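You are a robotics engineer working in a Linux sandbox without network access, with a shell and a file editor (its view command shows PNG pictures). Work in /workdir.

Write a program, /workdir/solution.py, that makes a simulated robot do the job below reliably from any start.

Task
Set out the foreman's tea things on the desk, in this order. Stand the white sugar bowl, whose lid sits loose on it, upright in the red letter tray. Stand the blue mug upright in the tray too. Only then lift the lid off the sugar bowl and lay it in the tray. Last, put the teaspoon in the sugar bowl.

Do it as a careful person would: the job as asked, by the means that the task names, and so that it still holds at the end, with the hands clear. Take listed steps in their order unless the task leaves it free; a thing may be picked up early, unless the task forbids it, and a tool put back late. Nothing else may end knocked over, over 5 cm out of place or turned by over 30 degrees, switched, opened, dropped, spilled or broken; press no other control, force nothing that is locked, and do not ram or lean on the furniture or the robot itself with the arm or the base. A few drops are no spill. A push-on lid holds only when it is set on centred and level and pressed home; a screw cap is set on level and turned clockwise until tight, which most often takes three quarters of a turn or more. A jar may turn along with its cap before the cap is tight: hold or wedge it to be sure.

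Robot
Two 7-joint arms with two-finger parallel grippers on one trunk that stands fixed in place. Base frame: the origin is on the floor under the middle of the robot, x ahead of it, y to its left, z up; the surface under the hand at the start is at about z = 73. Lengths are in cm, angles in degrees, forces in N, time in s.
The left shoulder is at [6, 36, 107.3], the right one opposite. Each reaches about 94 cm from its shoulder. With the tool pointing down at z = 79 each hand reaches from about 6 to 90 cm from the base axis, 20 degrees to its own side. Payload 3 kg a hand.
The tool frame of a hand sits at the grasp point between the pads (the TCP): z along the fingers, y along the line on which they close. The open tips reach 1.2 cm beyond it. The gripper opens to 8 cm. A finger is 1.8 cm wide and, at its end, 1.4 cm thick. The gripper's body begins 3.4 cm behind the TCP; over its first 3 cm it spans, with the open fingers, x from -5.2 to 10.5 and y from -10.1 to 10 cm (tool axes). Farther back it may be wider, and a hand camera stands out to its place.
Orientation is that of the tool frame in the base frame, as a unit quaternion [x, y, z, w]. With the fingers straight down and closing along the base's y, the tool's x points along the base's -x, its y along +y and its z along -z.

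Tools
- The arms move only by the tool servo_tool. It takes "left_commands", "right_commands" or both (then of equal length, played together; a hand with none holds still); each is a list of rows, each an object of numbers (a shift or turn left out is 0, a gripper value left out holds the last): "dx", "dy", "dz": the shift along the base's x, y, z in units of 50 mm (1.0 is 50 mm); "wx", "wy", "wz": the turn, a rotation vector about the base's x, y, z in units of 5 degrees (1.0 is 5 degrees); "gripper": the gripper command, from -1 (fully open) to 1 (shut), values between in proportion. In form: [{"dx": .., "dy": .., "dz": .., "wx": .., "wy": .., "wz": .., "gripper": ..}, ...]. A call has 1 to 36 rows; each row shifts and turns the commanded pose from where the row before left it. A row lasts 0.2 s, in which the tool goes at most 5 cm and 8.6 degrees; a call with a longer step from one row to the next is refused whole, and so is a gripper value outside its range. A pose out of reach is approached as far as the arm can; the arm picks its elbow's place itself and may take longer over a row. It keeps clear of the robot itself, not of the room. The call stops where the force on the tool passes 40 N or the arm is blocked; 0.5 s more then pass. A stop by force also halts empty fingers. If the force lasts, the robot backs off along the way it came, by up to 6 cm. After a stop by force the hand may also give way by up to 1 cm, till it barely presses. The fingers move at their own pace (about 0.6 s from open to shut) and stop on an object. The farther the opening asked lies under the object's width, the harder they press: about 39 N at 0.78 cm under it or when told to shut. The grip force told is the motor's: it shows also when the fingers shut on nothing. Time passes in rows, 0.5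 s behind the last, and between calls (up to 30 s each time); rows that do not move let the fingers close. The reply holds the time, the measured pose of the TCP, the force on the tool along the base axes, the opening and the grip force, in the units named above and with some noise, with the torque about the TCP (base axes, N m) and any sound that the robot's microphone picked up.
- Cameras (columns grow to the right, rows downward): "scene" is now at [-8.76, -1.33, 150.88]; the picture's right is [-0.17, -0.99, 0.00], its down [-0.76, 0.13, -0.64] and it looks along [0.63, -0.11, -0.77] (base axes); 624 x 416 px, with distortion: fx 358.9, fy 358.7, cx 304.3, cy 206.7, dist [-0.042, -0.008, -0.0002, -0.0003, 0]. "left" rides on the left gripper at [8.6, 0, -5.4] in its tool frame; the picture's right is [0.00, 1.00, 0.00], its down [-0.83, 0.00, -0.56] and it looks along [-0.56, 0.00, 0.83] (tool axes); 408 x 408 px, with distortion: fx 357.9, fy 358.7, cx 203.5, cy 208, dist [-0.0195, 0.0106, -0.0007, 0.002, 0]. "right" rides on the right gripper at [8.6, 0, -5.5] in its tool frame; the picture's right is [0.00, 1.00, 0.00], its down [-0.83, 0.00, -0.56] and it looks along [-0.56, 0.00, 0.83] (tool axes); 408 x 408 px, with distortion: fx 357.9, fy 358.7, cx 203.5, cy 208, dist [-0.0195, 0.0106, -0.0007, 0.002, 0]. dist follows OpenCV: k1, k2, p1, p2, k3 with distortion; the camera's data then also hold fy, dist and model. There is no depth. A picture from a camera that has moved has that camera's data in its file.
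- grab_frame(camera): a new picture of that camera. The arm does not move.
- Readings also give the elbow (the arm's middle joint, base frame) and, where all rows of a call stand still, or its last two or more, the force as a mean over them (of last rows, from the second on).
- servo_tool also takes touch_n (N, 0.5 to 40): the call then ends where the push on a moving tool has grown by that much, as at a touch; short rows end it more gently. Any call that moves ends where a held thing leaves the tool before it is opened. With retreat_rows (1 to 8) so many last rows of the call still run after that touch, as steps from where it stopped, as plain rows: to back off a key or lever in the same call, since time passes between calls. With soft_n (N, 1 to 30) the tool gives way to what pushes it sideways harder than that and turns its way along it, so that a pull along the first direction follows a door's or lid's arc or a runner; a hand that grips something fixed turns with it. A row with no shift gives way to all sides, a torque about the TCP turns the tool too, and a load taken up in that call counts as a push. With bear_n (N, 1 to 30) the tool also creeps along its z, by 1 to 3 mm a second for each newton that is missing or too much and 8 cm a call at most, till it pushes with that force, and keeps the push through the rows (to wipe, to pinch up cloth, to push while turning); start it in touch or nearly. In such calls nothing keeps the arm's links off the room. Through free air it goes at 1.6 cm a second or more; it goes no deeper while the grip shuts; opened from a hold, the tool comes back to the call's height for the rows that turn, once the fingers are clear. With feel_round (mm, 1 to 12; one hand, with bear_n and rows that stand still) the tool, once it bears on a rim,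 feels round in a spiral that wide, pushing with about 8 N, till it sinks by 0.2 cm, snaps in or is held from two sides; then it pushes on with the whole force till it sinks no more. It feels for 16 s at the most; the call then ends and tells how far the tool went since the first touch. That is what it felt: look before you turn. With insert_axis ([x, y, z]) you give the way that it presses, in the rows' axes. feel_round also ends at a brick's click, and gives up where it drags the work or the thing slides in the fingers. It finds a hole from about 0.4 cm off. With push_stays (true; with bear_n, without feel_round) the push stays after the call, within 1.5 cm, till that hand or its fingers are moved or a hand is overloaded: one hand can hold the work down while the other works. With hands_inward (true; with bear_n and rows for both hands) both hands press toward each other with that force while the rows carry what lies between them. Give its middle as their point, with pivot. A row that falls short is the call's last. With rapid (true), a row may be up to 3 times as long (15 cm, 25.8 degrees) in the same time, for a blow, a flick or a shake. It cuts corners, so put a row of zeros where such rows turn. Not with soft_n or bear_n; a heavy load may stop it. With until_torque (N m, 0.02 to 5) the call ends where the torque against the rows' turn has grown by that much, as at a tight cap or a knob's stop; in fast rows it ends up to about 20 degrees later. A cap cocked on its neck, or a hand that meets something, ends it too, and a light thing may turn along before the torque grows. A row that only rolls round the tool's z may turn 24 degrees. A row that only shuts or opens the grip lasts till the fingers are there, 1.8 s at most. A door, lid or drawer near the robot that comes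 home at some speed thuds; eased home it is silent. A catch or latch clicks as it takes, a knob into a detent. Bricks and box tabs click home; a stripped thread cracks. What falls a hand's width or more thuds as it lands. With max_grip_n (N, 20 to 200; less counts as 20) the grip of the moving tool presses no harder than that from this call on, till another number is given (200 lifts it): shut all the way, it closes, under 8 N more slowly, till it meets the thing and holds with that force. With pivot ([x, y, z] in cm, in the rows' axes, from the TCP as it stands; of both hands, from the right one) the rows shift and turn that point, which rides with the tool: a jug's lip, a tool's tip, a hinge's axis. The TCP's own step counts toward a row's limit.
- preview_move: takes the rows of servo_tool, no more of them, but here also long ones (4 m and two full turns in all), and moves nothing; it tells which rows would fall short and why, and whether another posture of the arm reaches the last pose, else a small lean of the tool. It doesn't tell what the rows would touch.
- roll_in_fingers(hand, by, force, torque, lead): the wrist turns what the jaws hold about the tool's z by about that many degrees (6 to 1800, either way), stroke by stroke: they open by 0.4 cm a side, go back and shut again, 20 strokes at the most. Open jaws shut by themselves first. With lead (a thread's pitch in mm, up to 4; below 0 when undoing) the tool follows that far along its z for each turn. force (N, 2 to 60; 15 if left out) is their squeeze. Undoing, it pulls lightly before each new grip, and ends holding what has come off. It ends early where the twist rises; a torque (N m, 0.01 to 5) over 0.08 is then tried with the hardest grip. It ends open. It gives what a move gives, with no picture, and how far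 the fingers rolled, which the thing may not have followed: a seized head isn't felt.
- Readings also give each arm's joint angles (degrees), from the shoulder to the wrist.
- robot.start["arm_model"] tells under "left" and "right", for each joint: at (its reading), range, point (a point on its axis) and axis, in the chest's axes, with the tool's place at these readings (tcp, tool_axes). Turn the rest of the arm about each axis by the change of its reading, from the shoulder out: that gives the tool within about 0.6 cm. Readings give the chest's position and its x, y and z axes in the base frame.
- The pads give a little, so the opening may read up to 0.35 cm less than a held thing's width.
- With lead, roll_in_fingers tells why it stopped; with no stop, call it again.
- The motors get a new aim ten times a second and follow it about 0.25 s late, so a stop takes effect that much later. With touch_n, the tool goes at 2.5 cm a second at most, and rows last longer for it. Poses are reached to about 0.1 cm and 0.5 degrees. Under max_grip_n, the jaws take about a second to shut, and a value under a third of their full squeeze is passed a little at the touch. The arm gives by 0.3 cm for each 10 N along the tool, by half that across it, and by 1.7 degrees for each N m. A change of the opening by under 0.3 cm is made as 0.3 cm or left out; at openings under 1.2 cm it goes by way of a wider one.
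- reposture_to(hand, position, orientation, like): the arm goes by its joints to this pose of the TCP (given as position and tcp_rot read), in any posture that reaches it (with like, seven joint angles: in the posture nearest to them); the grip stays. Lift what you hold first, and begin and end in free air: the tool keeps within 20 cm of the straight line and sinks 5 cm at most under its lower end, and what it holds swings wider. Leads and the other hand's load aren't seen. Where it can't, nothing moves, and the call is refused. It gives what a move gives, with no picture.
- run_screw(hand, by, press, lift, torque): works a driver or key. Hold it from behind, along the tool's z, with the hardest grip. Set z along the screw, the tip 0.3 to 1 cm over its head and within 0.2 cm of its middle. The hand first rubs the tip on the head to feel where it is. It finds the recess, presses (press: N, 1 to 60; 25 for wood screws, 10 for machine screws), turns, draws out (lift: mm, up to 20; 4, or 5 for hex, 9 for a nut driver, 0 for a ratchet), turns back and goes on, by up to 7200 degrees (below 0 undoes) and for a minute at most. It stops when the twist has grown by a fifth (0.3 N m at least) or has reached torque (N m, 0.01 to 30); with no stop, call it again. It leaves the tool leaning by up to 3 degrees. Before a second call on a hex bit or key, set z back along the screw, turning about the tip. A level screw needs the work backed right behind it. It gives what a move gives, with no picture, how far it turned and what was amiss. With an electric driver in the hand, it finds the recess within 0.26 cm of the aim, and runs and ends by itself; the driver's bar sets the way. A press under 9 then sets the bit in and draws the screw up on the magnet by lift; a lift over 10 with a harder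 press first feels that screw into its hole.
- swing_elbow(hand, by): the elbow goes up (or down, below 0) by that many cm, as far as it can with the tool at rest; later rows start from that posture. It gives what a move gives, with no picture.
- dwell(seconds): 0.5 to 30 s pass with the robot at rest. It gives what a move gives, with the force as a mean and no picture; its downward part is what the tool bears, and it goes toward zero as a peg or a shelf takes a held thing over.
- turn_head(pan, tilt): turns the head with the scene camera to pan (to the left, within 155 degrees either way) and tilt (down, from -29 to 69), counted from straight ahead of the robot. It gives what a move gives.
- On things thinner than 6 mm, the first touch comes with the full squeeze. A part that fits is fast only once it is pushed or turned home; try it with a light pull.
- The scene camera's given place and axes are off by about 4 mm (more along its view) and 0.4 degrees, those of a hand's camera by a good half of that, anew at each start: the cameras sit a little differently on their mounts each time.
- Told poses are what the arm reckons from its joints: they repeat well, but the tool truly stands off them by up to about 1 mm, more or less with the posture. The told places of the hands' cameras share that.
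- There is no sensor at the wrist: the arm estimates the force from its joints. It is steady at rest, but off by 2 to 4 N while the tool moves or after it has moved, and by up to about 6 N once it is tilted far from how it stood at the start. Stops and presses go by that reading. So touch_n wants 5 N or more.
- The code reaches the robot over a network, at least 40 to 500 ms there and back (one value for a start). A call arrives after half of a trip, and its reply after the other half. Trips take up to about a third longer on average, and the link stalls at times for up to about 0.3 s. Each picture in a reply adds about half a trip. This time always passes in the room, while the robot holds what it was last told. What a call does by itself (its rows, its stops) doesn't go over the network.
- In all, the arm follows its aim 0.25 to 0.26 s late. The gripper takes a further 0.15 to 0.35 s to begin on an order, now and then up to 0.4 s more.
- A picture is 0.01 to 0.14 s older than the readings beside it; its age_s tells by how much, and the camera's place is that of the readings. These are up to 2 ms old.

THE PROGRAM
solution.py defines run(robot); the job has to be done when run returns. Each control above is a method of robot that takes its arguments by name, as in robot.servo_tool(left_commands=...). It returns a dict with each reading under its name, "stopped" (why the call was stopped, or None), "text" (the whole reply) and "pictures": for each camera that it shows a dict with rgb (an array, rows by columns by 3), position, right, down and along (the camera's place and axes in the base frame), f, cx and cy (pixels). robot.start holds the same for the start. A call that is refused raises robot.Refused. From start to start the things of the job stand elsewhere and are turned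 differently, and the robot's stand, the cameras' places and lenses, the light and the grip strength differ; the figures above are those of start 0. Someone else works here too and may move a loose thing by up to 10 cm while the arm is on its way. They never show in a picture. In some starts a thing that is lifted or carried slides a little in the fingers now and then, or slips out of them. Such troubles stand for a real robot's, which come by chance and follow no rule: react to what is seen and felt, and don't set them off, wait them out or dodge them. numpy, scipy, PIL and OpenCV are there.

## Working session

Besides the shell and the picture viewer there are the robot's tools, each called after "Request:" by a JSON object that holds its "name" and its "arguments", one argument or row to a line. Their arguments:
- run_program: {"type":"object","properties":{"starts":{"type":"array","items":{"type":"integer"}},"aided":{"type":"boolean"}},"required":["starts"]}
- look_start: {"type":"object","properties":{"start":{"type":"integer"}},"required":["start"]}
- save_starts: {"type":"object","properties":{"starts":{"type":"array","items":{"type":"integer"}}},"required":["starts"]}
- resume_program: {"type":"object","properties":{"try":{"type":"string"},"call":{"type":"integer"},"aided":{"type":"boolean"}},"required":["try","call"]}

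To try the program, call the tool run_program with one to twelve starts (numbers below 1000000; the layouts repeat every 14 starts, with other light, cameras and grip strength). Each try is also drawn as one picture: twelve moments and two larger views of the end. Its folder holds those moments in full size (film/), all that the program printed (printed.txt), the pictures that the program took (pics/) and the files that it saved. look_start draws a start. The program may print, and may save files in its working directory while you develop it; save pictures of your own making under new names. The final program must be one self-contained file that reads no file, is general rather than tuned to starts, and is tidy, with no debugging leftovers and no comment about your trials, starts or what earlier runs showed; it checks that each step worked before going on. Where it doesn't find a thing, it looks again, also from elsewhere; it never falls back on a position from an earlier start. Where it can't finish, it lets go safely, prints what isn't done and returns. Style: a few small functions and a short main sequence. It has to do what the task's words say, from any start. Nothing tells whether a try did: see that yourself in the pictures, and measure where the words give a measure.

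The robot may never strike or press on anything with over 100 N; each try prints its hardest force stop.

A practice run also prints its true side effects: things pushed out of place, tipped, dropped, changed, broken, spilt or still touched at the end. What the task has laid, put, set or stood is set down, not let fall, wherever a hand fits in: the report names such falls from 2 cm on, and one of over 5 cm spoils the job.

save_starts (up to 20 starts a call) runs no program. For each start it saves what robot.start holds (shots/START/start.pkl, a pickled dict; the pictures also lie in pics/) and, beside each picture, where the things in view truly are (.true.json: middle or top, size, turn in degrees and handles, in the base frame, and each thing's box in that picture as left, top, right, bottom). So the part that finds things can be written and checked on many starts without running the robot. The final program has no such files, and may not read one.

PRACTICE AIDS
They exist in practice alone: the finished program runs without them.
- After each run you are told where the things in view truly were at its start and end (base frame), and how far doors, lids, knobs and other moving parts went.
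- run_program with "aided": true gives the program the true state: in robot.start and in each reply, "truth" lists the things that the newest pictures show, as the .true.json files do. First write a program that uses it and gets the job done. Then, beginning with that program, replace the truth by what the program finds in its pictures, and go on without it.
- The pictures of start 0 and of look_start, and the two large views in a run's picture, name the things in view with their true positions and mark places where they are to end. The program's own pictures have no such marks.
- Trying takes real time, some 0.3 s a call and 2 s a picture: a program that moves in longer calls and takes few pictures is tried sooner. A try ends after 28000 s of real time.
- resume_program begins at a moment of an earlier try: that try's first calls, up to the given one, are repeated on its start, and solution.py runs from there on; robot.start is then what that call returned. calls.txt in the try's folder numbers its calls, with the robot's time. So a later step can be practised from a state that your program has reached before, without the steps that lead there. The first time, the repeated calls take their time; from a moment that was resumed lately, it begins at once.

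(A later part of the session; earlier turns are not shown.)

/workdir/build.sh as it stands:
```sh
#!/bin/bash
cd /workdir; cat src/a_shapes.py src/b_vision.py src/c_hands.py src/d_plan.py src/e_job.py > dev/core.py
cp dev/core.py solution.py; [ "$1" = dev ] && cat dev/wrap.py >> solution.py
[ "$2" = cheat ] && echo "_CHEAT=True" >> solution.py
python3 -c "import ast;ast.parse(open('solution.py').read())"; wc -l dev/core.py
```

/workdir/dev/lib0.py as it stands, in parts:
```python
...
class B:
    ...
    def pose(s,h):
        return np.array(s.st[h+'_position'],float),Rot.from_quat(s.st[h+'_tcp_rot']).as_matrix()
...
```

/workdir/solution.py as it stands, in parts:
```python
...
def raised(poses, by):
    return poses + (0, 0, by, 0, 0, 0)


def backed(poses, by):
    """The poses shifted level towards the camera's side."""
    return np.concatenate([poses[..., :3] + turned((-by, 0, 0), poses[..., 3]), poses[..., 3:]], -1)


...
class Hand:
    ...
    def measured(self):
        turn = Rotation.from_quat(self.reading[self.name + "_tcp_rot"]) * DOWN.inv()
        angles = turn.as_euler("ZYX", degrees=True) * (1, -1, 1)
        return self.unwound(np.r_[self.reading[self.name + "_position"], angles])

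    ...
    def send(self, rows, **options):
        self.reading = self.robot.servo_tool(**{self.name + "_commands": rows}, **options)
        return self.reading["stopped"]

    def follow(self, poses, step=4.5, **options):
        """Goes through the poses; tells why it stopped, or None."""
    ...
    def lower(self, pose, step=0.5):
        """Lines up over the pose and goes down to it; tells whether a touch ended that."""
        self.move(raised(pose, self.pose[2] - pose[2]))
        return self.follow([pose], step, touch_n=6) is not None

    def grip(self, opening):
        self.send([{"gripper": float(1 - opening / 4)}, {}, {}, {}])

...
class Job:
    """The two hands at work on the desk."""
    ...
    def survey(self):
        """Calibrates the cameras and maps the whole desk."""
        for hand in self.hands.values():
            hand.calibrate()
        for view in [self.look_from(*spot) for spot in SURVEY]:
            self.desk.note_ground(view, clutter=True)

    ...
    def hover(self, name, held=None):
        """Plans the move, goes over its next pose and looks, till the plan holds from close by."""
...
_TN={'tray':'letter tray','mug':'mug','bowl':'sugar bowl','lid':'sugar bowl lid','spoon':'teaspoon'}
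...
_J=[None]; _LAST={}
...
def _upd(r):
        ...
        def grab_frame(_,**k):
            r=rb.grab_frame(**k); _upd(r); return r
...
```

```bash
cd /workdir && cat src/e_job.py dev/wrap.py dev/lg.sh
```

```text
# ---------------------------------------------------------------- the desk and the job

SURVEY = [("left", 54, 45), ("left", 54, 15), ("right", 54, -10), ("right", 54, -35)]
SEARCH = [("right", 66, -20), ("right", 44, -15), ("left", 44, 25), ("left", 64, 5), ("left", 66, 35)]
STEPS = {"bowl": "the sugar bowl is not in the tray", "mug": "the mug is not in the tray",
         "lid": "the lid is not in the tray", "spoon": "the teaspoon is not in the sugar bowl"}


class Desk:
    """What is known of the desk: the things of the job, bare wood and other clutter."""

    def __init__(self):
        self.things, self.lost = {}, dict.fromkeys(("tray", "mug", "bowl", "spoon"))
        self.bare, self.covered = np.zeros((2, *GRID.shape[:2]), bool)

    def note(self, thing):
        self.things[thing.name] = thing
        self.lost.pop(thing.name, None)

    def remove(self, name):
        self.things = {other.name: other for other in self.others(name)}

    def forget(self, thing):
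        self.remove(thing.name)
        self.lost[thing.name] = thing.place

    def pieces(self, *names):
        """The things; where the lid is named and sits on the bowl, these are two."""
        bowl = self.things.get("bowl")
        if "lid" in names and bowl and bowl.shape == "lidded bowl":
            return {**self.things, "bowl": replace(bowl, shape="bowl"), "lid": Thing("lid", bowl.place + (0, 0, LID_SEAT))}
        return self.things

    def others(self, *but):
        return [thing for name, thing in self.pieces(*but).items() if name not in but]

    def parts(self, *but):
        """The parts of the other things; of the tray only its walls, with the open side closed."""
        return [part for thing in self.others(*but) for part in
                (thing.parts()[1:4] + thing.shifted(0, 0, 180).parts()[3:4] if thing.shape == "tray" else thing.parts())]

    def front(self):
        """The x of the desk's front edge."""
        return np.median(GRID[np.argmax(self.bare, axis=0), 0, 0][self.bare.any(0)]) if self.bare.any() else 0

    def heights(self, margin, *but):
        """A height map of the other things, widened by the margin; clutter counts as tall."""
        heights = np.full(GRID.shape[:2], DESK - 0.6, np.float32)
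        for part in sorted(self.parts(*but), key=lambda part: part[:, 2].max()):
            fill(heights, on_grid(part), part[:, 2].max())
        clutter = np.uint8(self.covered & ~self.bare & (GRID[..., 0] > self.front() + 3) | (GRID[..., 0] > 102))
        clutter = cv2.dilate(cv2.erode(clutter, disc(1.5 / CELL)), disc(3 / CELL))
        return np.maximum(cv2.dilate(heights, disc(margin / CELL)), clutter * np.float32(DESK + 35))

    def note_ground(self, view, clutter=False):
        clear = view.without([part for thing in self.others() for part in thing.parts()], 8).clear
        self.bare |= view.flatten(view.colours["wood"] * clear, DESK) > 0.9
        self.covered |= clutter & (view.flatten((1 - view.colours["wood"]) * clear, DESK) > 0.9)

    def track(self, view, name, share):
        """Fits the thing anew where that share of it should be in sight, and forgets it if it isn't there."""
        view = view.without(self.parts(name) if name == "spoon" else self.parts(name, "tray"))
        known = self.things.get(name)
        if known and (view.share(known) < share or view.distance(known) > max(45, known.seen_from)):
            return False
        fits = [refine(view, known)] if known else []
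        if name == "spoon" or not known or view.quality(fits[0]) < 0.15:
            shape = known.shape if known else "lidded bowl" if name == "bowl" and "lid" not in self.things else name
            fits += detect(view, shape, self.things.get("tray"))
        best = max((fit for fit in fits if view.quality(fit) > 0), key=view.score, default=None)
        if best:
            self.note(replace(best, seen_from=view.distance(best)))
        elif known:
            self.forget(known)
        return best is not None

    def check_lid(self, view):
        """Where the lid should be on the bowl, or is lost, a close look tells whether it is there."""
        bowl, view = self.things["bowl"], view.without(self.parts("bowl", "tray"))
        if (bowl.shape != "bowl" or "lid" in self.lost) and view.distance(bowl) < 43 and view.share(bowl) > 0.8:
            self.note(with_true_lid(view, bowl))
            self.lost["lid"] = bowl.place
        if self.things["bowl"].shape != "bowl":
            self.lost.pop("lid", None)

    def spot_spoon_in_bowl(self, view):
        bowl = self.things.get("bowl")
        view = view.without(self.parts("spoon", "bowl", "tray"))
        if bowl and bowl.shape == "bowl" and view.share(bowl) > 0.9 and view.distance(bowl) < 60:
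            spoon = leaning_spoon(view, bowl)
            if view.share(spoon) > 0.7 and view.quality(spoon) > 0:
                self.note(spoon)
                return True
        return False

    def update(self, view, target=None):
        """Brings everything up to date from the view; tells which things were seen."""
        seen = set()
        for name in ("tray", "mug", "bowl", "lid", "spoon"):
            if name not in {*self.things, *self.lost}:
                continue
            if name == "spoon" and (name in self.lost or self.is_done(name)) and self.spot_spoon_in_bowl(view):
                seen.add(name)
            elif self.track(view, name, 0.35 if name == target else 0.7):
                seen.add(name)
                if name == "bowl":
                    self.check_lid(view)
        self.note_ground(view)
        return seen

    def is_done(self, name):
        if name == "spoon":
            return name in self.things and self.things[name].pitch > 0
        return name in self.things and "tray" in self.things and in_tray(self.things["tray"], self.things[name])


class Job:
    """The two hands at work on the desk."""

    def __init__(self, robot):
        self.hands = {name: Hand(robot, name) for name in ("left", "right")}
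        self.desk, self.busy = Desk(), None

    def go(self, hand, pose):
        """Takes the hand over everything known, and high enough for a thing that is lost."""
        heights = np.maximum(self.desk.heights(2.5), DESK + 10 if self.desk.lost and not hand.load else 0)
        hand.move(*route(hand, hand.unwound(pose), heights))

    def rest(self, but=None):
        for hand in self.hands.values():
            if hand is not but and apart(hand.pose, hand.rest) > 1:
                hand.aim = hand.rest
                self.go(hand, hand.rest)

    def travel(self, hand, pose):
        self.rest(but=hand)
        self.go(hand, pose)

    def look_from(self, side, x, y):
        self.travel(self.hands[side], np.array([x, y, DESK + 43, 0, 0, 0]))
        view = self.hands[side].view()
        self.desk.update(view)
        return view

    def look_at(self, hand, place):
        x, y, _ = place - hand.shoulder
        yaw = np.degrees(np.arctan2(y, x))
        over = hand.shoulder + turned((min(np.hypot(x, y) - 7, 72), 0, 0), yaw)
        self.travel(hand, np.r_[over[:2], DESK + 25, yaw, 0, 0])
        return self.desk.update(hand.view())

    def survey(self):
        """Calibrates the cameras and maps the whole desk."""
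        for hand in self.hands.values():
            hand.calibrate()
        for view in [self.look_from(*spot) for spot in SURVEY]:
            self.desk.note_ground(view, clutter=True)

    def search(self):
        """Looks for what is lost: where it last was, then all over the desk."""
        for name, place in list(self.desk.lost.items()):
            if name in self.desk.lost and place is not None:
                self.look_at(self.hands["left" if place[1] > 0 else "right"], place)
        for spot in SURVEY + SEARCH:
            if self.desk.lost:
                self.look_from(*spot)

    def hover(self, name, held=None):
        """Plans the move, goes over its next pose and looks, till the plan holds from close by."""
        looks, ignored = 0, set(self.desk.lost) - {name, "tray", "bowl"}
        target = "bowl" if name == ("spoon" if held else "lid") and name not in self.desk.things else name
        for _ in range(10):
            for lost in set(self.desk.lost) - ignored:
                raise Mishap(f"the {lost} is not to be seen")
            move = plan(name, self.desk, list(self.hands.values()), held)
            hand, pose, grip = move.hand, move.release if held else move.grasp, GRIPS[name]
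            looks *= apart(pose, hand.aim) < 1
            hand.aim, entry = pose, backed(pose, grip.behind)
            spots = [raised(pose, 2.5)] if held else [withdrawn(entry, 10), raised(entry, 3)]
            if looks == len(spots):
                return move
            self.travel(hand, spots[looks])
            if not held and abs(hand.width - grip.opening) > 0.3:
                hand.grip(grip.opening)
            self.desk.update(hand.view(), target)
            looks += 1
        raise Mishap("each look changes the plan")

    def take(self, name):
        move = self.busy = self.hover(name)
        hand, grip, hold = move.hand, GRIPS[name], HOLDS[name][move.hold]
        if hand.lower(raised(backed(move.grasp, grip.behind), grip.beyond)):
            raise Mishap("the fingers met something")
        hand.move(raised(move.grasp, grip.beyond), step=0.6)
        hand.lower(raised(move.grasp, -grip.beyond), 0.15)
        if hand.pose[2] > move.grasp[2] + 0.3:
            raise Mishap("the fingers did not get low enough")
        hand.grip(0)
        if not grip.least < hand.width < grip.most:
            raise Mishap("the fingers missed it")
        self.desk.remove(name)
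        hand.load = [rotation(hold).inv().apply(part - hold[:3]) for part in Thing(move.thing.shape, np.zeros(3)).parts()]
        hand.move(raised(hand.pose, 1.5), step=0.7)
        if hand.width < grip.least:
            raise Mishap("it slid in the fingers")

    def put(self, name):
        """Sets the thing down by touch; tells whether a look then shows it where it belongs."""
        move = self.hover(name, self.busy)
        move.hand.lower(raised(move.release, -0.6), 0.2)
        if move.hand.width < GRIPS[name].least * 0.9:
            raise Mishap("it slipped out")
        if move.hand.pose[2] > move.release[2] + 3:
            raise Mishap("it came down on something")
        self.release()
        self.desk.note(move.goal)
        if name not in self.look_at(move.hand, move.goal.place):
            self.desk.forget(move.goal)
        return self.desk.is_done(name)

    def release(self):
        """Opens the fingers and draws them out the way they came."""
        hand, grip = self.busy.hand, GRIPS[self.busy.thing.name]
        hand.grip(grip.opening)
        hand.load, self.busy = [], None
        out = raised(backed(hand.pose, grip.behind), grip.beyond)
        hand.follow([raised(hand.pose, grip.beyond), out], 0.8)
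        hand.follow([raised(out, 7)], 2)

    def recover(self):
        """After a mishap: puts back what is still in the hand, lets go and leaves the thing to be found anew."""
        for hand in self.hands.values():
            hand.failed.append(hand.aim)
        if not self.busy:
            return
        hand, name = self.busy.hand, self.busy.thing.name
        if hand.load:
            hand.grip(0)
            if hand.width > GRIPS[name].least / 2:
                with suppress(Mishap):
                    self.travel(hand, raised(self.busy.grasp, 2.5))
                    hand.lower(raised(self.busy.grasp, -0.6), 0.2)
        self.desk.forget(replace(self.busy.thing, place=hand.pose[:3]))
        self.release()

    def bring(self, name):
        """Brings the thing to where it belongs, and starts over after any mishap."""
        for hand in self.hands.values():
            hand.failed.clear()
        for _ in range(8):
            try:
                self.search()
                if name == "spoon" and self.desk.is_done(name):
                    break
                self.take(name)
                if self.put(name):
                    break
            except Mishap as mishap:
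                print(f"{name}: {mishap}")
                self.recover()
        return self.desk.is_done(name)


def run(robot):
    job = Job(robot)
    try:
        job.survey()
        for name in STEPS:
            if not job.bring(name):
                break
        job.rest()
    except Mishap as mishap:
        print(mishap)
    for name, complaint in STEPS.items():
        if not job.desk.is_done(name):
            print("Not done:", complaint)


# ======== DEV WRAPPER
import pickle as _pk, time as _tm, traceback as _tb
_CHEAT=False; _LOG=[]; _T={}; _N=[0]; _R=[None]
def _log(*a):
    with open('log.txt','a') as f: print(*a,file=f)
_TN={'tray':'letter tray','mug':'mug','bowl':'sugar bowl','lid':'sugar bowl lid','spoon':'teaspoon'}
def _true(shape):
    t=_T.get(_TN[shape])
    if not t: return None
    p=np.r_[t['centre'][:2],t['foot_top_z'][0]]
    if shape=='mug': p=p-turned((1.9,0,0),t['yaw'])
    return Thing(shape,p,t['yaw'])
_J=[None]; _LAST={}
def _held(): return _J[0].busy.thing.name if _J[0].busy and _J[0].busy.hand.load else None
def _upd(r):
    _R[0]=r; now={t['name']:t for t in r.get('truth',[]) or []}; _T.update(now)
    for n in _TN:
        t=now.get(_TN[n])
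        if t:
            o=_LAST.get(n); _LAST[n]=t
            if o and n!=_held() and not(n=='lid' and _held()=='bowl') and (np.linalg.norm(np.subtract(o['centre'],t['centre']))>.6 or abs(o['tilt']-t['tilt'])>8):
                _log('MOVED',n,o['centre'],o['yaw'],'->',t['centre'],t['yaw'],'tilt',t['tilt'])
            elif n==_held(): _log('HELD',n,t['centre'],t['yaw'],'tilt',t['tilt'],'foot',t['foot_top_z'][0])
_send=Hand.send
def _send2(self,rows,**o):
    s=_send(self,rows,**o); r=self.reading; _upd(r)
    _log(f"  {r['clock']:.1f} {self.name[0]} n={len(rows)} {'T' if o else ''} {np.round(self.measured(),2).tolist()} F={r[self.name+'_force']} w={self.width} j={np.round(r[self.name+'_joint angles']).astype(int).tolist()}", ('STOP '+s.split(': ',1)[-1][:45]) if s else '', r.get('sound','') or r.get('sounds',''))
    if 'microphone' in r['text'] or 'sound' in r['text'] or 'heard' in r['text']: _log('   TEXT',r['text'][-200:].replace('\n',' / '))
    return s
Hand.send=_send2
_view=Hand.view
def _view2(self):
    rb=self.robot
    class P:
        def grab_frame(_,**k):
            r=rb.grab_frame(**k); _upd(r); return r
    self.robot=P(); v=_view(self); self.robot=rb; v.hand=self; v.reading=_R[0]; return v
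Hand.view=_view2
_update=Desk.update
def _dump(self): return {k:(t.shape,t.place,t.yaw,t.pitch,t.seen_from) for k,t in self.things.items()}
def _update2(self,view,target=None):
    _N[0]+=1; t0=_tm.process_time(); before=_dump(self); lost0=dict(self.lost)
    seen=_update(self,view,target); line=f'LOOK {_N[0]} {_tm.process_time()-t0:.1f}s'
    for n in seen:
        t=self.things.get(n); tt=_true(n)
        if not t: continue
        line+=f' | {t.shape} q{view.without(self.parts(n,"tray","bowl" if t.pitch else n)).quality(t):.2f}'
        if tt and not t.pitch: line+=f' e={np.round(t.place-tt.place,2).tolist()[:2]}'+(f' {(t.yaw-tt.yaw+180)%360-180:.0f}' if n not in('bowl','lid') else '')
        else: line+=f' at {np.round(t.place,1).tolist()} {t.yaw:.0f} {t.pitch}'
    _log(line,*(['LOST',list(self.lost)] if self.lost else []))
    r=view.reading; h=view.hand
    _pk.dump(dict(pic=r['pictures'][h.name],sideways=h.sideways,clear=np.packbits(view.clear),truth=r.get('truth'),before=before,lost=lost0,target=target,
        lid_on='lid' not in self.things and _held()!='lid',held=_held(),pose=h.measured(),after=_dump(self)),open(f'v{_N[0]:02d}.pkl','wb'))
    return seen
Desk.update=_update2
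_plan=plan
def plan(name,desk,hands,held=None):
    t0=_tm.process_time(); m=_plan(name,desk,hands,held)
    _log(f'PLAN {name} {m.hand.name} c={m.cost:.1f} h={m.hold} g={np.round(m.grasp[:5],1).tolist()} r={np.round(m.release[:5],1).tolist()} goal={np.round(m.goal.place,1).tolist()},{m.goal.yaw:.0f} {_tm.process_time()-t0:.1f}s')
    return m
_cal=Hand.calibrate
def _cal2(self):
    _cal(self); _log('CAL',self.name,round(self.sideways,3))
Hand.calibrate=_cal2
_rel=Job.release
def _rel2(self):
    _log('RELEASE',self.busy.thing.name); _rel(self)
Job.release=_rel2
_rec=Job.recover
def _rec2(self):
    _log('MISHAP',_tb.format_exc().splitlines()[-1]); _rec(self)
Job.recover=_rec2
_sur=Job.survey
def _sur2(self):
    _J[0]=self; _sur(self); d=self.desk
    _pk.dump(dict(bare=np.packbits(d.bare),covered=np.packbits(d.covered),things=_dump(d)),open('desk.pkl','wb'))
Job.survey=_sur2
#!/bin/bash
# compact log view: lg.sh RUN [from [to]] ; A=1 shows all motion rows
f=/workdir/runs/${1/_/_start}/log.txt
awk -v a=${2:-0} -v b=${3:-999} -v all=${A:-0} '/^LOOK/{n=$2} n>=a&&n<=b&&(all||!/^  [0-9]/||/STOP/||/ T /)' $f | sed -e 's/ j=\[[^]]*\]//' -e 's/, /,/g' -e 's/<run_path>.Mishap: //' -e 's/ [0-9.]*s$//' -e 's/the force on the tool changed.*/touch/' -e 's/; the commanded.*//' | cut -c1-190
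```

```bash
cd /workdir && ls runs | tail -30; for s in 0 1 2 3 5 6; do echo == $s; grep -E "MOVED|MISHAP" runs/009_start$s/log.txt | cut -c1-170; done; dev/lg.sh 009_3 | tail -60
```

```text
006_start4
006_start5
006_start6
006_start7
006_start8
006_start9
007_start0
007_start6
007_start9
008_start0
008_start1
008_start4
008_start5
008_start6
008_start7
009_start0
009_start1
009_start2
009_start3
009_start4
009_start5
009_start6
010_start6
010_start7
011_start0
011_start10
011_start3
011_start4
011_start8
011_start9
== 0
MISHAP <run_path>.Mishap: stopped in row 4 (right hand): the held thing left the tool; the commanded pose is now the measured one
MOVED mug [66.2, 22.2, 77.7] 176.0 -> [65.7, 21.5, 77.8] -174.0 tilt 1
MOVED spoon [65.2, 34.4, 73.7] -170.0 -> [64.7, 27.4, 73.7] -160.0 tilt 13
MISHAP <run_path>.Mishap: the spoon is not to be seen
== 1
MOVED spoon [78.3, 30.0, 73.7] 140.0 -> [78.4, 30.1, 73.7] 141.0 tilt 9
== 2
MOVED mug [88.1, 41.2, 77.7] -106.0 -> [81.8, 41.5, 77.7] -107.0 tilt 0
MOVED mug [81.8, 41.5, 77.7] -107.0 -> [81.0, 42.1, 77.8] -117.0 tilt 1
== 3
MOVED spoon [62.1, 19.0, 73.7] 108.0 -> [62.9, 19.2, 74.3] 99.0 tilt 91
MISHAP <run_path>.Mishap: the fingers missed it
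MOVED spoon [62.9, 19.2, 74.3] 99.0 -> [61.5, 18.9, 73.7] 106.0 tilt 18
MISHAP <run_path>.Mishap: it slipped out
MOVED spoon [59.7, 18.3, 73.7] 119.0 -> [60.3, 18.4, 74.0] 111.0 tilt 92
MISHAP <run_path>.Mishap: the fingers missed it
MOVED spoon [60.3, 18.4, 74.0] 111.0 -> [58.8, 17.9, 73.7] 118.0 tilt 0
== 5
MOVED bowl [73.0, 3.0, 76.2] -180.0 -> [72.8, 3.8, 76.2] -168.0 tilt 0
MOVED lid [73.0, 3.0, 80.6] -180.0 -> [72.9, 3.8, 80.6] -167.0 tilt 0
MISHAP <run_path>.Mishap: each look changes the plan
MOVED spoon [84.6, 9.0, 73.7] -91.0 -> [86.0, 9.2, 73.7] -69.0 tilt 4
== 6
RELEASE spoon
MOVED spoon [62.9,19.2,74.3] 99.0 -> [61.5,18.9,73.7] 106.0 tilt 18
LOOK 20 1.1s | spoon q0.36 e=[0.46,-0.17] -2
PLAN spoon right c=7.0 h=1 g=[62.6,16.4,74.4,104.4,22.0] r=[76.7,-21.9,82.3,120.0,-34.0] goal=[76.7,-21.8,79.5],120
LOOK 21 1.3s | spoon q0.22 e=[0.43,-0.45] -2
PLAN spoon right c=6.3 h=1 g=[62.5,16.1,74.4,103.9,22.0] r=[76.7,-21.9,82.3,120.0,-34.0] goal=[76.7,-21.8,79.5],120
LOOK 22 1.1s | spoon q0.20 e=[0.37,-0.59] -2
PLAN spoon right c=6.2 h=1 g=[62.5,15.9,74.4,104.2,22.0] r=[76.7,-21.9,82.3,120.0,-34.0] goal=[76.7,-21.8,79.5],120
  226.5 r n=7 T [62.31,15.92,74.82,104.25,22.0,-0.12] F=[0.9,2.2,1.5] w=7.99  
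  228.7 r n=6 T [62.35,15.93,74.44,104.32,22.03,0.03] F=[-0.1,2.6,2.3] w=7.99 STOP touch
HELD spoon [61.5,18.9,75.2] 107.0 tilt 18 foot 74.0
PLAN spoon right c=4.2 h=1 g=[62.5,15.9,74.4,104.2,22.0] r=[76.7,-21.9,82.3,120.0,-34.0] goal=[76.7,-21.8,79.5],120
HELD spoon [76.1,-20.9,87.7] 125.0 tilt 59 foot 81.2
HELD spoon [76.1,-20.9,87.7] 125.0 tilt 59 foot 81.2
LOOK 23 0.1s | lid q0.50 e=[0.24,-0.26]
PLAN spoon right c=3.6 h=1 g=[62.5,15.9,74.4,104.2,22.0] r=[76.7,-21.9,82.3,120.0,-34.0] goal=[76.7,-21.8,79.5],120
HELD spoon [76.1,-20.9,80.4] 125.0 tilt 59 foot 74.0
  246.8 r n=36 T [76.76,-21.9,83.36,120.16,-34.06,-0.02] F=[2.8,1.1,-1.2] w=0.65  
HELD spoon [75.9,-20.9,79.5] 134.0 tilt 99 foot 73.5
  249.2 r n=9 T [76.72,-21.9,82.28,120.2,-34.12,0.1] F=[3.1,3.6,1.1] w=0.14 STOP touch
MISHAP it slipped out
HELD spoon [75.9,-20.9,79.5] 134.0 tilt 99 foot 73.6
HELD spoon [61.4,18.9,76.4] 114.0 tilt 90 foot 73.6
HELD spoon [61.4,19.0,74.0] 114.0 tilt 92 foot 72.0
  259.0 r n=16 T [62.46,16.06,74.96,104.44,21.9,-0.23] F=[-0.7,2.6,3.4] w=0.14 STOP touch
RELEASE spoon
HELD spoon [59.7,18.3,73.7] 119.0 tilt 13 foot 72.7
LOOK 24 1.1s | spoon q0.35 e=[0.2,-0.34] 3
PLAN spoon right c=6.9 h=1 g=[61.2,15.9,74.4,101.7,22.0] r=[77.5,-21.3,82.3,135.0,-34.0] goal=[77.4,-21.2,79.5],135
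LOOK 25 2.5s | spoon q0.14 e=[0.35,-0.59] 1
PLAN spoon right c=6.3 h=1 g=[61.3,15.6,74.4,100.0,22.0] r=[77.5,-21.3,82.3,135.0,-34.0] goal=[77.4,-21.2,79.5],135
LOOK 26 1.4s | spoon q0.18 e=[0.15,-0.59] 2
PLAN spoon right c=6.3 h=1 g=[61.1,15.6,74.4,101.4,22.0] r=[77.5,-21.3,82.3,135.0,-34.0] goal=[77.4,-21.2,79.5],135
  293.8 r n=7 T [61.11,15.75,74.88,101.03,22.05,0.25] F=[-0.5,1.1,1.0] w=7.97  
  296.0 r n=6 T [61.11,15.75,74.43,101.0,22.12,-0.0] F=[-1.0,0.8,1.9] w=7.97 STOP touch
MOVED spoon [59.7,18.3,73.7] 119.0 -> [60.3,18.4,74.0] 111.0 tilt 92
MISHAP the fingers missed it
RELEASE spoon
MOVED spoon [60.3,18.4,74.0] 111.0 -> [58.8,17.9,73.7] 118.0 tilt 0
LOOK 27 1.2s | spoon q0.37 e=[0.36,-0.19] 0
PLAN spoon right c=6.7 h=1 g=[60.3,15.5,74.4,118.1,22.0] r=[77.5,-21.3,82.3,135.0,-34.0] goal=[77.4,-21.2,79.5],135
LOOK 28 1.7s | spoon q0.15 e=[0.44,-0.42] -0
PLAN spoon right c=6.1 h=1 g=[60.4,15.3,74.4,117.8,22.0] r=[77.5,-21.3,82.3,135.0,-34.0] goal=[77.4,-21.2,79.5],135
LOOK 29 1.8s | spoon q0.17 e=[0.47,-0.41] -1
PLAN spoon right c=6.0 h=1 g=[60.4,15.3,74.4,117.2,22.0] r=[77.5,-21.3,82.3,135.0,-34.0] goal=[77.4,-21.2,79.5],135
  331.8 r n=7 T [60.42,15.24,74.82,117.38,22.02,0.18] F=[0.0,1.1,-0.4] w=7.97  
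  333.9 r n=6 T [60.49,15.23,74.43,117.38,22.02,0.18] F=[1.0,0.6,0.7] w=7.97 STOP touch
HELD spoon [59.0,18.0,75.3] 118.0 tilt 1 foot 74.5
PLAN spoon right c=4.3 h=1 g=[60.4,15.3,74.4,117.2,22.0] r=[77.5,-21.3,82.3,135.0,-34.0] goal=[77.4,-21.2,79.5],135
HELD spoon [76.7,-20.5,87.6] 135.0 tilt 56 foot 81.4
HELD spoon [76.7,-20.5,87.6] 135.0 tilt 56 foot 81.4
LOOK 30 0.1s | lid q0.49 e=[0.31,-0.18]
PLAN spoon right c=3.7 h=1 g=[60.4,15.3,74.4,117.2,22.0] r=[77.5,-21.3,82.3,135.0,-34.0] goal=[77.4,-21.2,79.5],135
HELD spoon [76.8,-20.4,80.4] 135.0 tilt 56 foot 74.2
  352.3 r n=36 T [77.58,-21.26,83.38,135.06,-33.77,0.13] F=[1.6,2.0,-0.2] w=0.67  
HELD spoon [76.5,-20.1,79.1] 135.0 tilt 46 foot 73.6
  354.9 r n=9 T [77.6,-21.3,81.58,134.93,-33.76,0.09] F=[1.2,0.8,2.1] w=0.67  
RELEASE spoon
HELD spoon [76.5,-20.2,79.0] 135.0 tilt 44 foot 73.6
LOOK 31 0.5s | spoon q0.10 at [76.9,-21.1,78.8] 134 48 | bowl q0.62 e=[-0.23,-0.2] | lid q0.55 e=[-0.19,-0.08]
```

```bash
cd /workdir && grep -h " n=4 " runs/009_start[0-6]/log.txt | awk '{for(i=1;i<=NF;i++) if($i~/^w=/) printf "%s ", $i}' | tr ' ' '\n' | sort | uniq -c | head -40 | tr '\n' ';'; echo; grep -n -B12 -A12 "not to be seen" runs/009_start0/log.txt | sed -e 's/ j=\[[^]]*\]//' -e 's/, /,/g' | cut -c1-190
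```

```text
     16 w=0.0;      1 w=0.14;      2 w=0.19;      2 w=0.43;      1 w=0.45;      1 w=0.52;      1 w=0.58;      2 w=0.59;      1 w=0.61;      1 w=0.62;      1 w=0.63;      2 w=0.65;      2 w=0.66;      1 w=0.67;      1 w=0.74;      1 w=1.86;      1 w=1.88;      2 w=1.9;      2 w=1.92;      2 w=3.55;      2 w=3.56;      1 w=3.57;      2 w=3.58;      4 w=3.59;      5 w=3.62;      2 w=3.63;      1 w=4.55;      4 w=4.56;      1 w=4.57;      3 w=4.59;      7 w=4.61;      2 w=4.62;      1 w=7.87;      4 w=7.92;      3 w=7.94;      2 w=7.95;      4 w=7.96;     16 w=7.97;      2 w=7.98;     25 w=7.99;
129-  154.2 r n=4  [63.18,-38.3,76.88,40.49,-0.16,-0.43] F=[-0.2,1.5,-0.6] w=4.59  
130-  155.5 r n=4  [63.08,-38.34,83.9,40.39,-0.05,-0.47] F=[1.1,-0.3,-1.4] w=4.59  
131-  157.5 r n=7  [56.02,-38.03,97.9,-2.29,0.45,0.24] F=[0.6,1.5,-1.2] w=4.59  
132-LOOK 19 0.5s | mug q0.50 e=[-0.33,0.11] 0 | lid q0.55 e=[-0.16,-0.06] | bowl q0.42 e=[-0.55,-0.18]
133-PLAN spoon left c=11.3 h=4 g=[67.1,34.8,74.2,9.7,0.0] r=[64.2,12.0,74.2,-100.0,0.0] goal=[64.5,14.0,73.0],80 0.4s
134-  160.4 r n=7  [34.89,-47.95,108.08,-0.23,0.57,0.0] F=[1.5,-0.5,-0.1] w=4.59  
135-  163.9 l n=11  [67.08,34.84,84.19,9.64,0.13,0.22] F=[2.0,-2.2,1.6] w=7.97  
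136-LOOK 20 1.4s | spoon q0.35 e=[0.01,-0.04] -1
137-PLAN spoon left c=10.7 h=4 g=[67.2,34.7,74.2,9.4,0.0] r=[64.2,12.0,74.2,-100.0,0.0] goal=[64.5,14.0,73.0],80 0.5s
138-MOVED spoon [65.2,34.4,73.7] -170.0 -> [64.7,27.4,73.7] -160.0 tilt 13
139-  167.0 l n=2  [67.17,34.78,78.03,9.18,-0.09,0.35] F=[2.2,-0.3,1.0] w=7.97  
140-LOOK 21 1.0s LOST ['spoon']
141:MISHAP <run_path>.Mishap: the spoon is not to be seen
142-  170.2 l n=8  [58.1,34.67,97.93,-1.6,-0.12,0.23] F=[0.7,-1.1,0.9] w=7.97  
143-LOOK 22 1.3s | spoon q0.33 e=[0.02,-0.01] 1
144-PLAN spoon left c=11.2 h=4 g=[66.6,28.1,74.2,20.5,0.0] r=[64.2,12.0,74.2,-100.0,0.0] goal=[64.5,14.0,73.0],80 0.4s
145-  173.5 l n=5  [66.53,28.16,84.28,20.51,-0.09,0.13] F=[1.2,-1.6,0.4] w=7.97  
146-LOOK 23 1.4s | spoon q0.34 e=[-0.01,-0.04] 1
147-PLAN spoon left c=10.6 h=4 g=[66.6,28.1,74.2,20.8,0.0] r=[64.2,12.0,74.2,-100.0,0.0] goal=[64.5,14.0,73.0],80 0.5s
148-  177.1 l n=2  [66.52,28.1,77.98,20.51,0.02,0.11] F=[1.7,-0.3,0.3] w=7.97  
149-LOOK 24 0.9s | spoon q0.22 e=[0.06,-0.04] 1
150-PLAN spoon left c=10.6 h=4 g=[66.6,28.1,74.2,20.8,0.0] r=[64.2,12.0,74.2,-100.0,0.0] goal=[64.5,14.0,73.0],80 0.4s
151-  179.4 l n=1  [66.6,28.09,77.98,20.51,0.02,0.11] F=[1.0,-0.7,0.8] w=7.97  
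152-  181.3 l n=7 T [66.59,28.12,74.56,20.51,0.02,0.11] F=[1.2,-2.4,1.3] w=7.97  
153-  183.0 l n=6 T [66.6,28.1,74.27,20.51,-0.0,0.0] F=[0.1,-1.8,-0.1] w=7.97 STOP the force on the tool changed by as much as w 
```

```bash
cd /workdir && dev/lg.sh 009_5 | grep -B32 -A22 "each look"; grep -h "at \[" runs/009_start*/log.txt | cut -c1-100
```

```text
PLAN lid right c=2.0 h=0 g=[64.3,-10.7,82.6,0.0,0.0] r=[75.7,-20.1,76.8,160.0,0.0] goal=[75.7,-20.1,73.4],160
HELD lid [75.9,-20.2,85.7] -37.0 tilt 0 foot 83.9
HELD lid [75.9,-20.1,85.7] -37.0 tilt 0 foot 83.9
LOOK 15
PLAN lid right c=1.4 h=0 g=[64.3,-10.7,82.6,0.0,0.0] r=[75.7,-20.1,76.8,160.0,0.0] goal=[75.7,-20.1,73.4],160
HELD lid [75.8,-20.2,78.4] -37.0 tilt 0 foot 76.6
  142.7 r n=36 T [75.78,-20.14,80.11,160.19,0.21,0.15] F=[0.6,0.1,1.4] w=1.88  
HELD lid [75.9,-20.2,75.2] -37.0 tilt 0 foot 73.4
  147.2 r n=20 T [75.87,-20.14,76.88,160.19,0.09,0.13] F=[1.7,-1.3,0.4] w=1.88 STOP touch
RELEASE lid
HELD lid [75.8,-20.1,75.2] -37.0 tilt 0 foot 73.4
LOOK 16 0.5s | bowl q0.56 e=[-0.06,-0.05] | mug q0.54 e=[0.12,0.04] 1 | lid q0.53 e=[-0.01,-0.02]
PLAN spoon left c=11.7 h=1 g=[84.6,11.4,74.4,-50.6,22.0] r=[67.6,-9.0,82.3,-150.0,-34.0] goal=[67.4,-9.1,79.5],210
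LOOK 17 1.3s | spoon q0.24 e=[-0.13,0.2] 0
PLAN spoon left c=10.9 h=1 g=[84.5,11.6,74.4,-50.6,22.0] r=[67.6,-9.0,82.3,-150.0,-34.0] goal=[67.4,-9.1,79.5],210
LOOK 18 1.5s | spoon q0.19 e=[-0.19,0.31] 1
PLAN spoon left c=10.6 h=1 g=[84.4,11.8,74.4,-70.3,22.0] r=[67.6,-9.0,82.3,-150.0,-34.0] goal=[67.4,-9.1,79.5],210
LOOK 19 1.4s | spoon q0.27 e=[-0.05,0.16] 0
PLAN spoon left c=11.3 h=1 g=[84.6,11.6,74.4,-50.6,22.0] r=[67.6,-9.0,82.3,-150.0,-34.0] goal=[67.4,-9.1,79.5],210
LOOK 20 1.5s | spoon q0.24 e=[-0.16,0.06] 0
PLAN spoon left c=10.9 h=1 g=[84.5,11.5,74.4,-50.6,22.0] r=[67.6,-9.0,82.3,-150.0,-34.0] goal=[67.4,-9.1,79.5],210
LOOK 21 1.4s | spoon q0.18 e=[-0.2,0.31] 0
PLAN spoon left c=10.7 h=1 g=[84.4,11.8,74.4,-70.6,22.0] r=[67.6,-9.0,82.3,-150.0,-34.0] goal=[67.4,-9.1,79.5],210
LOOK 22 1.1s | spoon q0.30 e=[-0.02,0.02] 1
PLAN spoon left c=11.3 h=1 g=[84.6,11.5,74.4,-50.3,22.0] r=[67.6,-9.0,82.3,-150.0,-34.0] goal=[67.4,-9.1,79.5],210
LOOK 23 1.0s | spoon q0.23 e=[-0.16,0.1] 1
PLAN spoon left c=10.7 h=1 g=[84.4,11.5,74.4,-70.3,22.0] r=[67.6,-9.0,82.3,-150.0,-34.0] goal=[67.4,-9.1,79.5],210
LOOK 24 1.1s | spoon q0.29 e=[-0.02,0.0] 1
PLAN spoon left c=11.3 h=1 g=[84.6,11.5,74.4,-50.3,22.0] r=[67.6,-9.0,82.3,-150.0,-34.0] goal=[67.4,-9.1,79.5],210
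LOOK 25 1.2s | spoon q0.25 e=[-0.16,0.14] 0
PLAN spoon left c=10.9 h=1 g=[84.5,11.6,74.4,-50.6,22.0] r=[67.6,-9.0,82.3,-150.0,-34.0] goal=[67.4,-9.1,79.5],210
LOOK 26 1.2s | spoon q0.19 e=[-0.09,0.0] 2
MISHAP each look changes the plan
PLAN spoon left c=10.7 h=1 g=[84.5,11.5,74.4,-69.5,22.0] r=[67.6,-9.0,82.3,-150.0,-34.0] goal=[67.4,-9.1,79.5],210
LOOK 27 1.1s | spoon q0.28 e=[-0.06,0.14] 0
PLAN spoon left c=12.2 h=17 g=[84.6,13.1,74.4,-70.8,22.0] r=[68.8,-9.7,83.6,-165.0,-34.0] goal=[67.8,-10.0,79.5],195
LOOK 28 1.5s | spoon q0.22 e=[-0.09,0.24] 0
PLAN spoon left c=11.9 h=17 g=[84.5,13.2,74.4,-70.6,22.0] r=[68.8,-9.7,83.6,-165.0,-34.0] goal=[67.8,-10.0,79.5],195
  202.4 l n=7 T [84.46,13.22,74.79,-70.39,22.14,-0.19] F=[0.1,0.8,0.0] w=7.97  
  204.4 l n=6 T [84.5,13.25,74.45,-70.41,22.07,-0.09] F=[-1.1,1.4,1.2] w=7.97 STOP touch
MOVED spoon [84.6,9.0,73.7] -91.0 -> [86.0,9.2,73.7] -69.0 tilt 4
HELD spoon [86.0,9.2,75.0] -69.0 tilt 4 foot 74.2
PLAN spoon left c=4.0 h=17 g=[84.5,13.2,74.4,-90.6,22.0] r=[68.8,-9.7,83.6,-165.0,-34.0] goal=[67.8,-10.0,79.5],195
HELD spoon [67.1,-10.3,87.8] -163.0 tilt 56 foot 81.5
HELD spoon [67.1,-10.3,87.8] -163.0 tilt 56 foot 81.5
LOOK 29 0.1s | lid q0.52 e=[-0.01,0.02]
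PLAN spoon left c=3.4 h=17 g=[84.5,13.2,74.4,-90.6,22.0] r=[68.8,-9.7,83.6,-165.0,-34.0] goal=[67.8,-10.0,79.5],195
HELD spoon [67.0,-10.4,80.6] -163.0 tilt 56 foot 74.3
  222.0 l n=36 T [68.63,-9.88,84.58,-165.39,-33.78,-0.13] F=[0.4,1.3,-1.3] w=0.74  
HELD spoon [66.5,-10.4,79.3] -165.0 tilt 47 foot 73.6
  224.4 l n=9 T [68.62,-9.9,82.72,-165.39,-33.78,-0.13] F=[0.2,1.0,-0.7] w=0.73  
RELEASE spoon
HELD spoon [66.7,-10.4,79.0] -165.0 tilt 44 foot 73.6
LOOK 30 0.9s | bowl q0.60 e=[-0.14,0.07] | spoon q0.33 at [66.7,-10.1,78.8] 198 48 | mug q0.49 e=[-0.01,0.25] 2 | lid q0.53 e=[-0.28,0.1]
LOOK 30 0.3s | spoon q0.20 at [74.9, -36.3, 78.8] 92 48 | lid q0.55 e=[-0.03, -0.13] | bowl q0.63 e=
LOOK 24 0.7s | bowl q0.63 e=[0.14, -0.19] | spoon q0.19 at [79.5, -19.1, 78.8] 135 48 | lid q0.56 e=
LOOK 26 0.5s | spoon q0.22 at [74.2, -16.7, 78.8] 274 48 | bowl q0.64 e=[-0.1, -0.01]
LOOK 31 0.5s | spoon q0.10 at [76.9, -21.1, 78.8] 134 48 | bowl q0.62 e=[-0.23, -0.2] | lid q0.55 e=
LOOK 30 0.9s | bowl q0.60 e=[-0.14, 0.07] | spoon q0.33 at [66.7, -10.1, 78.8] 198 48 | mug q0.49 e=
LOOK 20 0.6s | tray q0.41 e=[0.43, -0.28] 0 | lid q0.54 e=[0.26, -0.16] | mug q0.54 e=[0.31, -0.09] 
```

```bash
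cd /workdir && A=1 dev/lg.sh 009_4 5 8 | tail -32; tail -45 solution.py; ls runs/009_start4 runs/009_start4/film
```

```text
LOOK 5 0.2s | lidded bowl q0.56 e=[-0.18,0.12]
PLAN bowl left c=2.2 h=0 g=[72.8,13.1,79.4,-60.0,0.0] r=[61.8,-6.4,79.8,-220.0,0.0] goal=[61.8,-6.4,73.4],140
  39.7 l n=2  [71.48,15.41,86.03,-59.85,-0.1,-0.06] F=[2.0,-2.1,-1.9] w=7.99  
LOOK 6 0.2s | lidded bowl q0.51 e=[-0.18,0.2]
PLAN bowl left c=2.2 h=0 g=[72.8,13.2,79.4,-60.0,0.0] r=[61.8,-6.4,79.8,-220.0,0.0] goal=[61.8,-6.4,73.4],140
  41.1 l n=1  [71.47,15.4,86.04,-59.9,-0.1,-0.06] F=[2.0,-2.0,-1.6] w=7.99  
  44.3 l n=13 T [71.44,15.48,79.76,-59.75,-0.1,-0.06] F=[-0.9,-0.7,0.0] w=7.99  
  45.9 l n=5  [72.73,13.18,79.77,-59.75,-0.1,-0.06] F=[0.0,-1.0,-0.6] w=7.99  
  47.6 l n=6 T [72.78,13.2,79.24,-59.75,-0.06,0.1] F=[-0.3,0.8,3.3] w=7.99  
  49.4 l n=4  [72.78,13.18,79.23,-59.75,0.14,0.21] F=[-1.9,1.1,3.2] w=7.92  
HELD bowl [72.9,13.0,77.6] 180.0 tilt 0 foot 74.3
  50.6 l n=3  [72.69,13.2,80.52,-59.75,-0.06,0.1] F=[-0.2,-0.4,-5.2] w=7.92  
PLAN bowl left c=2.2 h=0 g=[72.8,13.2,79.4,0.0,0.0] r=[61.8,-6.4,79.8,-220.0,0.0] goal=[61.8,-6.4,73.4],140
HELD bowl [67.4,5.3,76.2] 93.0 tilt 0 foot 73.0
  56.3 l n=24  [61.74,-6.32,87.32,-219.88,-0.18,-0.19] F=[0.5,-0.5,-0.4] w=7.6  
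HELD bowl [67.4,5.3,76.2] 93.0 tilt 0 foot 73.0
LOOK 7
PLAN bowl left c=1.6 h=0 g=[72.8,13.2,79.4,0.0,0.0] r=[61.8,-6.4,79.8,-220.0,0.0] goal=[61.8,-6.4,73.4],140
HELD bowl [67.4,5.3,76.2] 93.0 tilt 0 foot 73.0
  64.5 l n=36 T [61.73,-6.28,80.06,-220.24,0.04,-0.11] F=[-0.5,-2.4,0.0] w=7.6  
HELD bowl [67.4,5.3,76.2] 93.0 tilt 0 foot 73.0
  66.1 l n=5 T [61.67,-6.34,79.1,-220.24,0.04,-0.11] F=[0.4,-0.4,-1.1] w=7.6  
RELEASE bowl
HELD bowl [67.4,5.3,76.2] 93.0 tilt 0 foot 73.0
  67.9 l n=4  [61.66,-6.33,79.09,-220.24,0.04,-0.11] F=[0.6,-0.4,-0.2] w=7.99  
  69.4 l n=5  [63.68,-8.02,79.49,-220.24,0.04,-0.11] F=[1.9,-0.8,-0.1] w=7.99  
  70.8 l n=4  [63.68,-7.97,86.46,-220.24,0.04,-0.11] F=[-0.2,0.9,-1.6] w=7.99  
  76.8 l n=27  [56.13,-2.08,97.91,-37.2,0.36,0.0] F=[1.0,-1.0,-0.1] w=7.99  
LOOK 8 2.2s | spoon q0.25 e=[0.09,0.13] 2 LOST ['bowl']
  82.7 l n=14  [34.96,48.03,107.78,-0.11,-0.11,-0.0] F=[-0.3,-1.2,-1.5] w=7.99  
  85.7 r n=12  [55.75,-9.74,98.09,28.13,-0.25,-0.06] F=[0.3,0.4,2.7] w=7.96  
    return seen
Desk.update=_update2
_plan=plan
def plan(name,desk,hands,held=None):
    t0=_tm.process_time(); m=_plan(name,desk,hands,held)
    _log(f'PLAN {name} {m.hand.name} c={m.cost:.1f} h={m.hold} g={np.round(m.grasp[:5],1).tolist()} r={np.round(m.release[:5],1).tolist()} goal={np.round(m.goal.place,1).tolist()},{m.goal.yaw:.0f} {_tm.process_time()-t0:.1f}s')
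    return m
_cal=Hand.calibrate
def _cal2(self):
    _cal(self); _log('CAL',self.name,round(self.sideways,3))
Hand.calibrate=_cal2
_rel=Job.release
def _rel2(self):
    _log('RELEASE',self.busy.thing.name); _rel(self)
Job.release=_rel2
_rec=Job.recover
def _rec2(self):
    _log('MISHAP',_tb.format_exc().splitlines()[-1]); _rec(self)
Job.recover=_rec2
_sur=Job.survey
def _sur2(self):
    _J[0]=self; _sur(self); d=self.desk
    _pk.dump(dict(bare=np.packbits(d.bare),covered=np.packbits(d.covered),things=_dump(d)),open('desk.pkl','wb'))
Job.survey=_sur2

def run(robot):
    job=Job(robot); _J[0]=job; job.survey(); out=open('exp.txt','w')
    for name,cycles in (('bowl',3),('mug',2)):
      for c in range(cycles):
        try:
            job.search(); job.take(name); h=job.busy.hand; p0=h.pose.copy(); t0=h.reading['clock']; last=None
            up=raised(p0,9.5); way=[raised(p0,4.5),up]+[up+(dx,0,0,0,0,0) for dx in (-4,-8,-12,-8,-4,0)]*2+[raised(p0,4.5),raised(p0,1.5)]
            for i,p in enumerate(way):
                s=h.follow([p],2.4); m=h.measured()
                b=_T[_TN[name]]; l=_T[_TN['lid']]; rel=np.round(np.subtract(b['centre'],m[:3]),1)
                st=(rel,h.width)
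                if last is None or np.abs(rel-last[0]).max()>.35 or abs(h.width-last[1])>.06 or s:
                    print(name,c,'i',i,f"t={h.reading['clock']-t0:.1f}",rel.tolist(),'tilt',b['tilt'],'lid',round(l['centre'][2]-b['centre'][2],1) if name=='bowl' else '','w',h.width,'F',h.reading[h.name+'_grip_force'],'STOP' if s else '',file=out,flush=True); last=st
                if s: raise Mishap(s)
                if i==1: h.view()
            raise Mishap('end')
        except Mishap as e:
            if str(e)!='end': print('  ',str(e)[:60],file=out,flush=True)
            job.recover()
            for hh in job.hands.values(): hh.failed.clear()
runs/009_start4:
calls.txt
desk.pkl
film
film.png
log.txt
pics
printed.txt
solution.py
v01.pkl
v02.pkl
v03.pkl
v04.pkl
v05.pkl
v06.pkl
v07.pkl
v08.pkl
v09.pkl
v10.pkl
v11.pkl
v12.pkl
v13.pkl
v14.pkl
v15.pkl
v16.pkl
v17.pkl
v18.pkl
v19.pkl
v20.pkl
v21.pkl
v22.pkl
v23.pkl
v24.pkl

runs/009_start4/film:
00_0s.png
01_14s.png
02_31s.png
03_44s.png
04_65s.png
05_77s.png
06_98s.png
07_114s.png
08_136s.png
09_159s.png
10_190s.png
11_206s.png
```

```bash
cd /workdir && ./build.sh dev && cat > dev/exp_slide.py <<'EOF'

MODES=['full','asked','soft']
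def run(robot):
    job=Job(robot); _J[0]=job; job.survey(); out=open('exp.txt','w'); mv=job.hover('bowl'); h=mv.hand; yaw=mv.grasp[3]; home=mv.grasp[:2].copy()
    def P(*a): print(*a,file=out,flush=True)
    def state():
        b=_T[_TN['bowl']]; l=_T[_TN['lid']]; m=h.measured()
        return np.round(np.subtract(b['centre'],m[:3]),1), b['tilt'], np.round(np.subtract(l['centre'],b['centre']),1), l['tilt']
    _upd(robot.grab_frame(camera='scene'))
    for c in range(15):
        mode=MODES[c%3]; b=_T[_TN['bowl']]; rel,bt,lrel,lt=state()
        if bt>4 or np.abs(lrel-(0,0,4.4)).max()>.5: P('ABORT',bt,lrel.tolist(),lt); break
        g=np.r_[b['centre'][:2],mv.grasp[2]+b['foot_top_z'][0]-73,yaw,0,0]
        h.follow([np.r_[h.pose[:2],max(h.pose[2],g[2]+6),h.pose[3:]],raised(backed(g,2.6),6)]); h.follow([raised(backed(g,2.6),.4)],1.5); h.follow([raised(g,.4)],.6); h.lower(raised(g,-.4),.15)
        if mode=='asked': h.send([{'gripper':1-7.7/4},{},{},{}],max_grip_n=200)
        else: h.send([{'gripper':1.},{},{},{},{},{}],max_grip_n=200 if mode=='full' else 20)
        p0=h.pose.copy(); t0=h.reading['clock']; last=state(); lw=h.width; F=h.reading[h.name+'_grip_force']
        up=np.r_[home,p0[2]+8,p0[3:]]; way=[raised(p0,1.5),raised(p0,8),up+(-8,0,0,0,0,0),up,np.r_[home,p0[2]+1,p0[3:]]]
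        ev=''
        for i,p in enumerate(way):
            s=h.follow([p],.7 if i==0 else 2.); st=state()
            if np.abs(st[0]-last[0]).max()>.35 or abs(h.width-lw)>.06 or s:
                ev+=f" | i{i} t={h.reading['clock']-t0:.1f} d={np.round(st[0]-last[0],1).tolist()} tilt {st[1]} lid {st[2].tolist()} w {h.width} F {h.reading[h.name+'_grip_force']} {'STOP' if s else ''}"; last=st; lw=h.width
            if s or st[2][2]>5.2: break
        P(c,mode,lw if not ev else '',F,ev)
        if st[2][2]>5.2 and st[1]<4 and h.width>7:
            b=_T[_TN['bowl']]; l=_T[_TN['lid']]; off=np.subtract(b['centre'],l['centre'])
            h.follow([raised(h.pose,2)]); q=h.pose+(off[0],off[1],0,0,0,0); h.follow([q]); h.lower(raised(q,off[2]+4.4-2-.5),.3); P('  lid back',state())
        elif not s: h.lower(np.r_[home,p0[2]-1,p0[3:]],.25)
        h.grip(8); o=raised(backed(h.pose,2.6),.4); h.follow([raised(h.pose,.4),o],.8); h.follow([raised(o,6)],2)
EOF
cat dev/exp_slide.py >> solution.py
```

```text
924 dev/core.py
```

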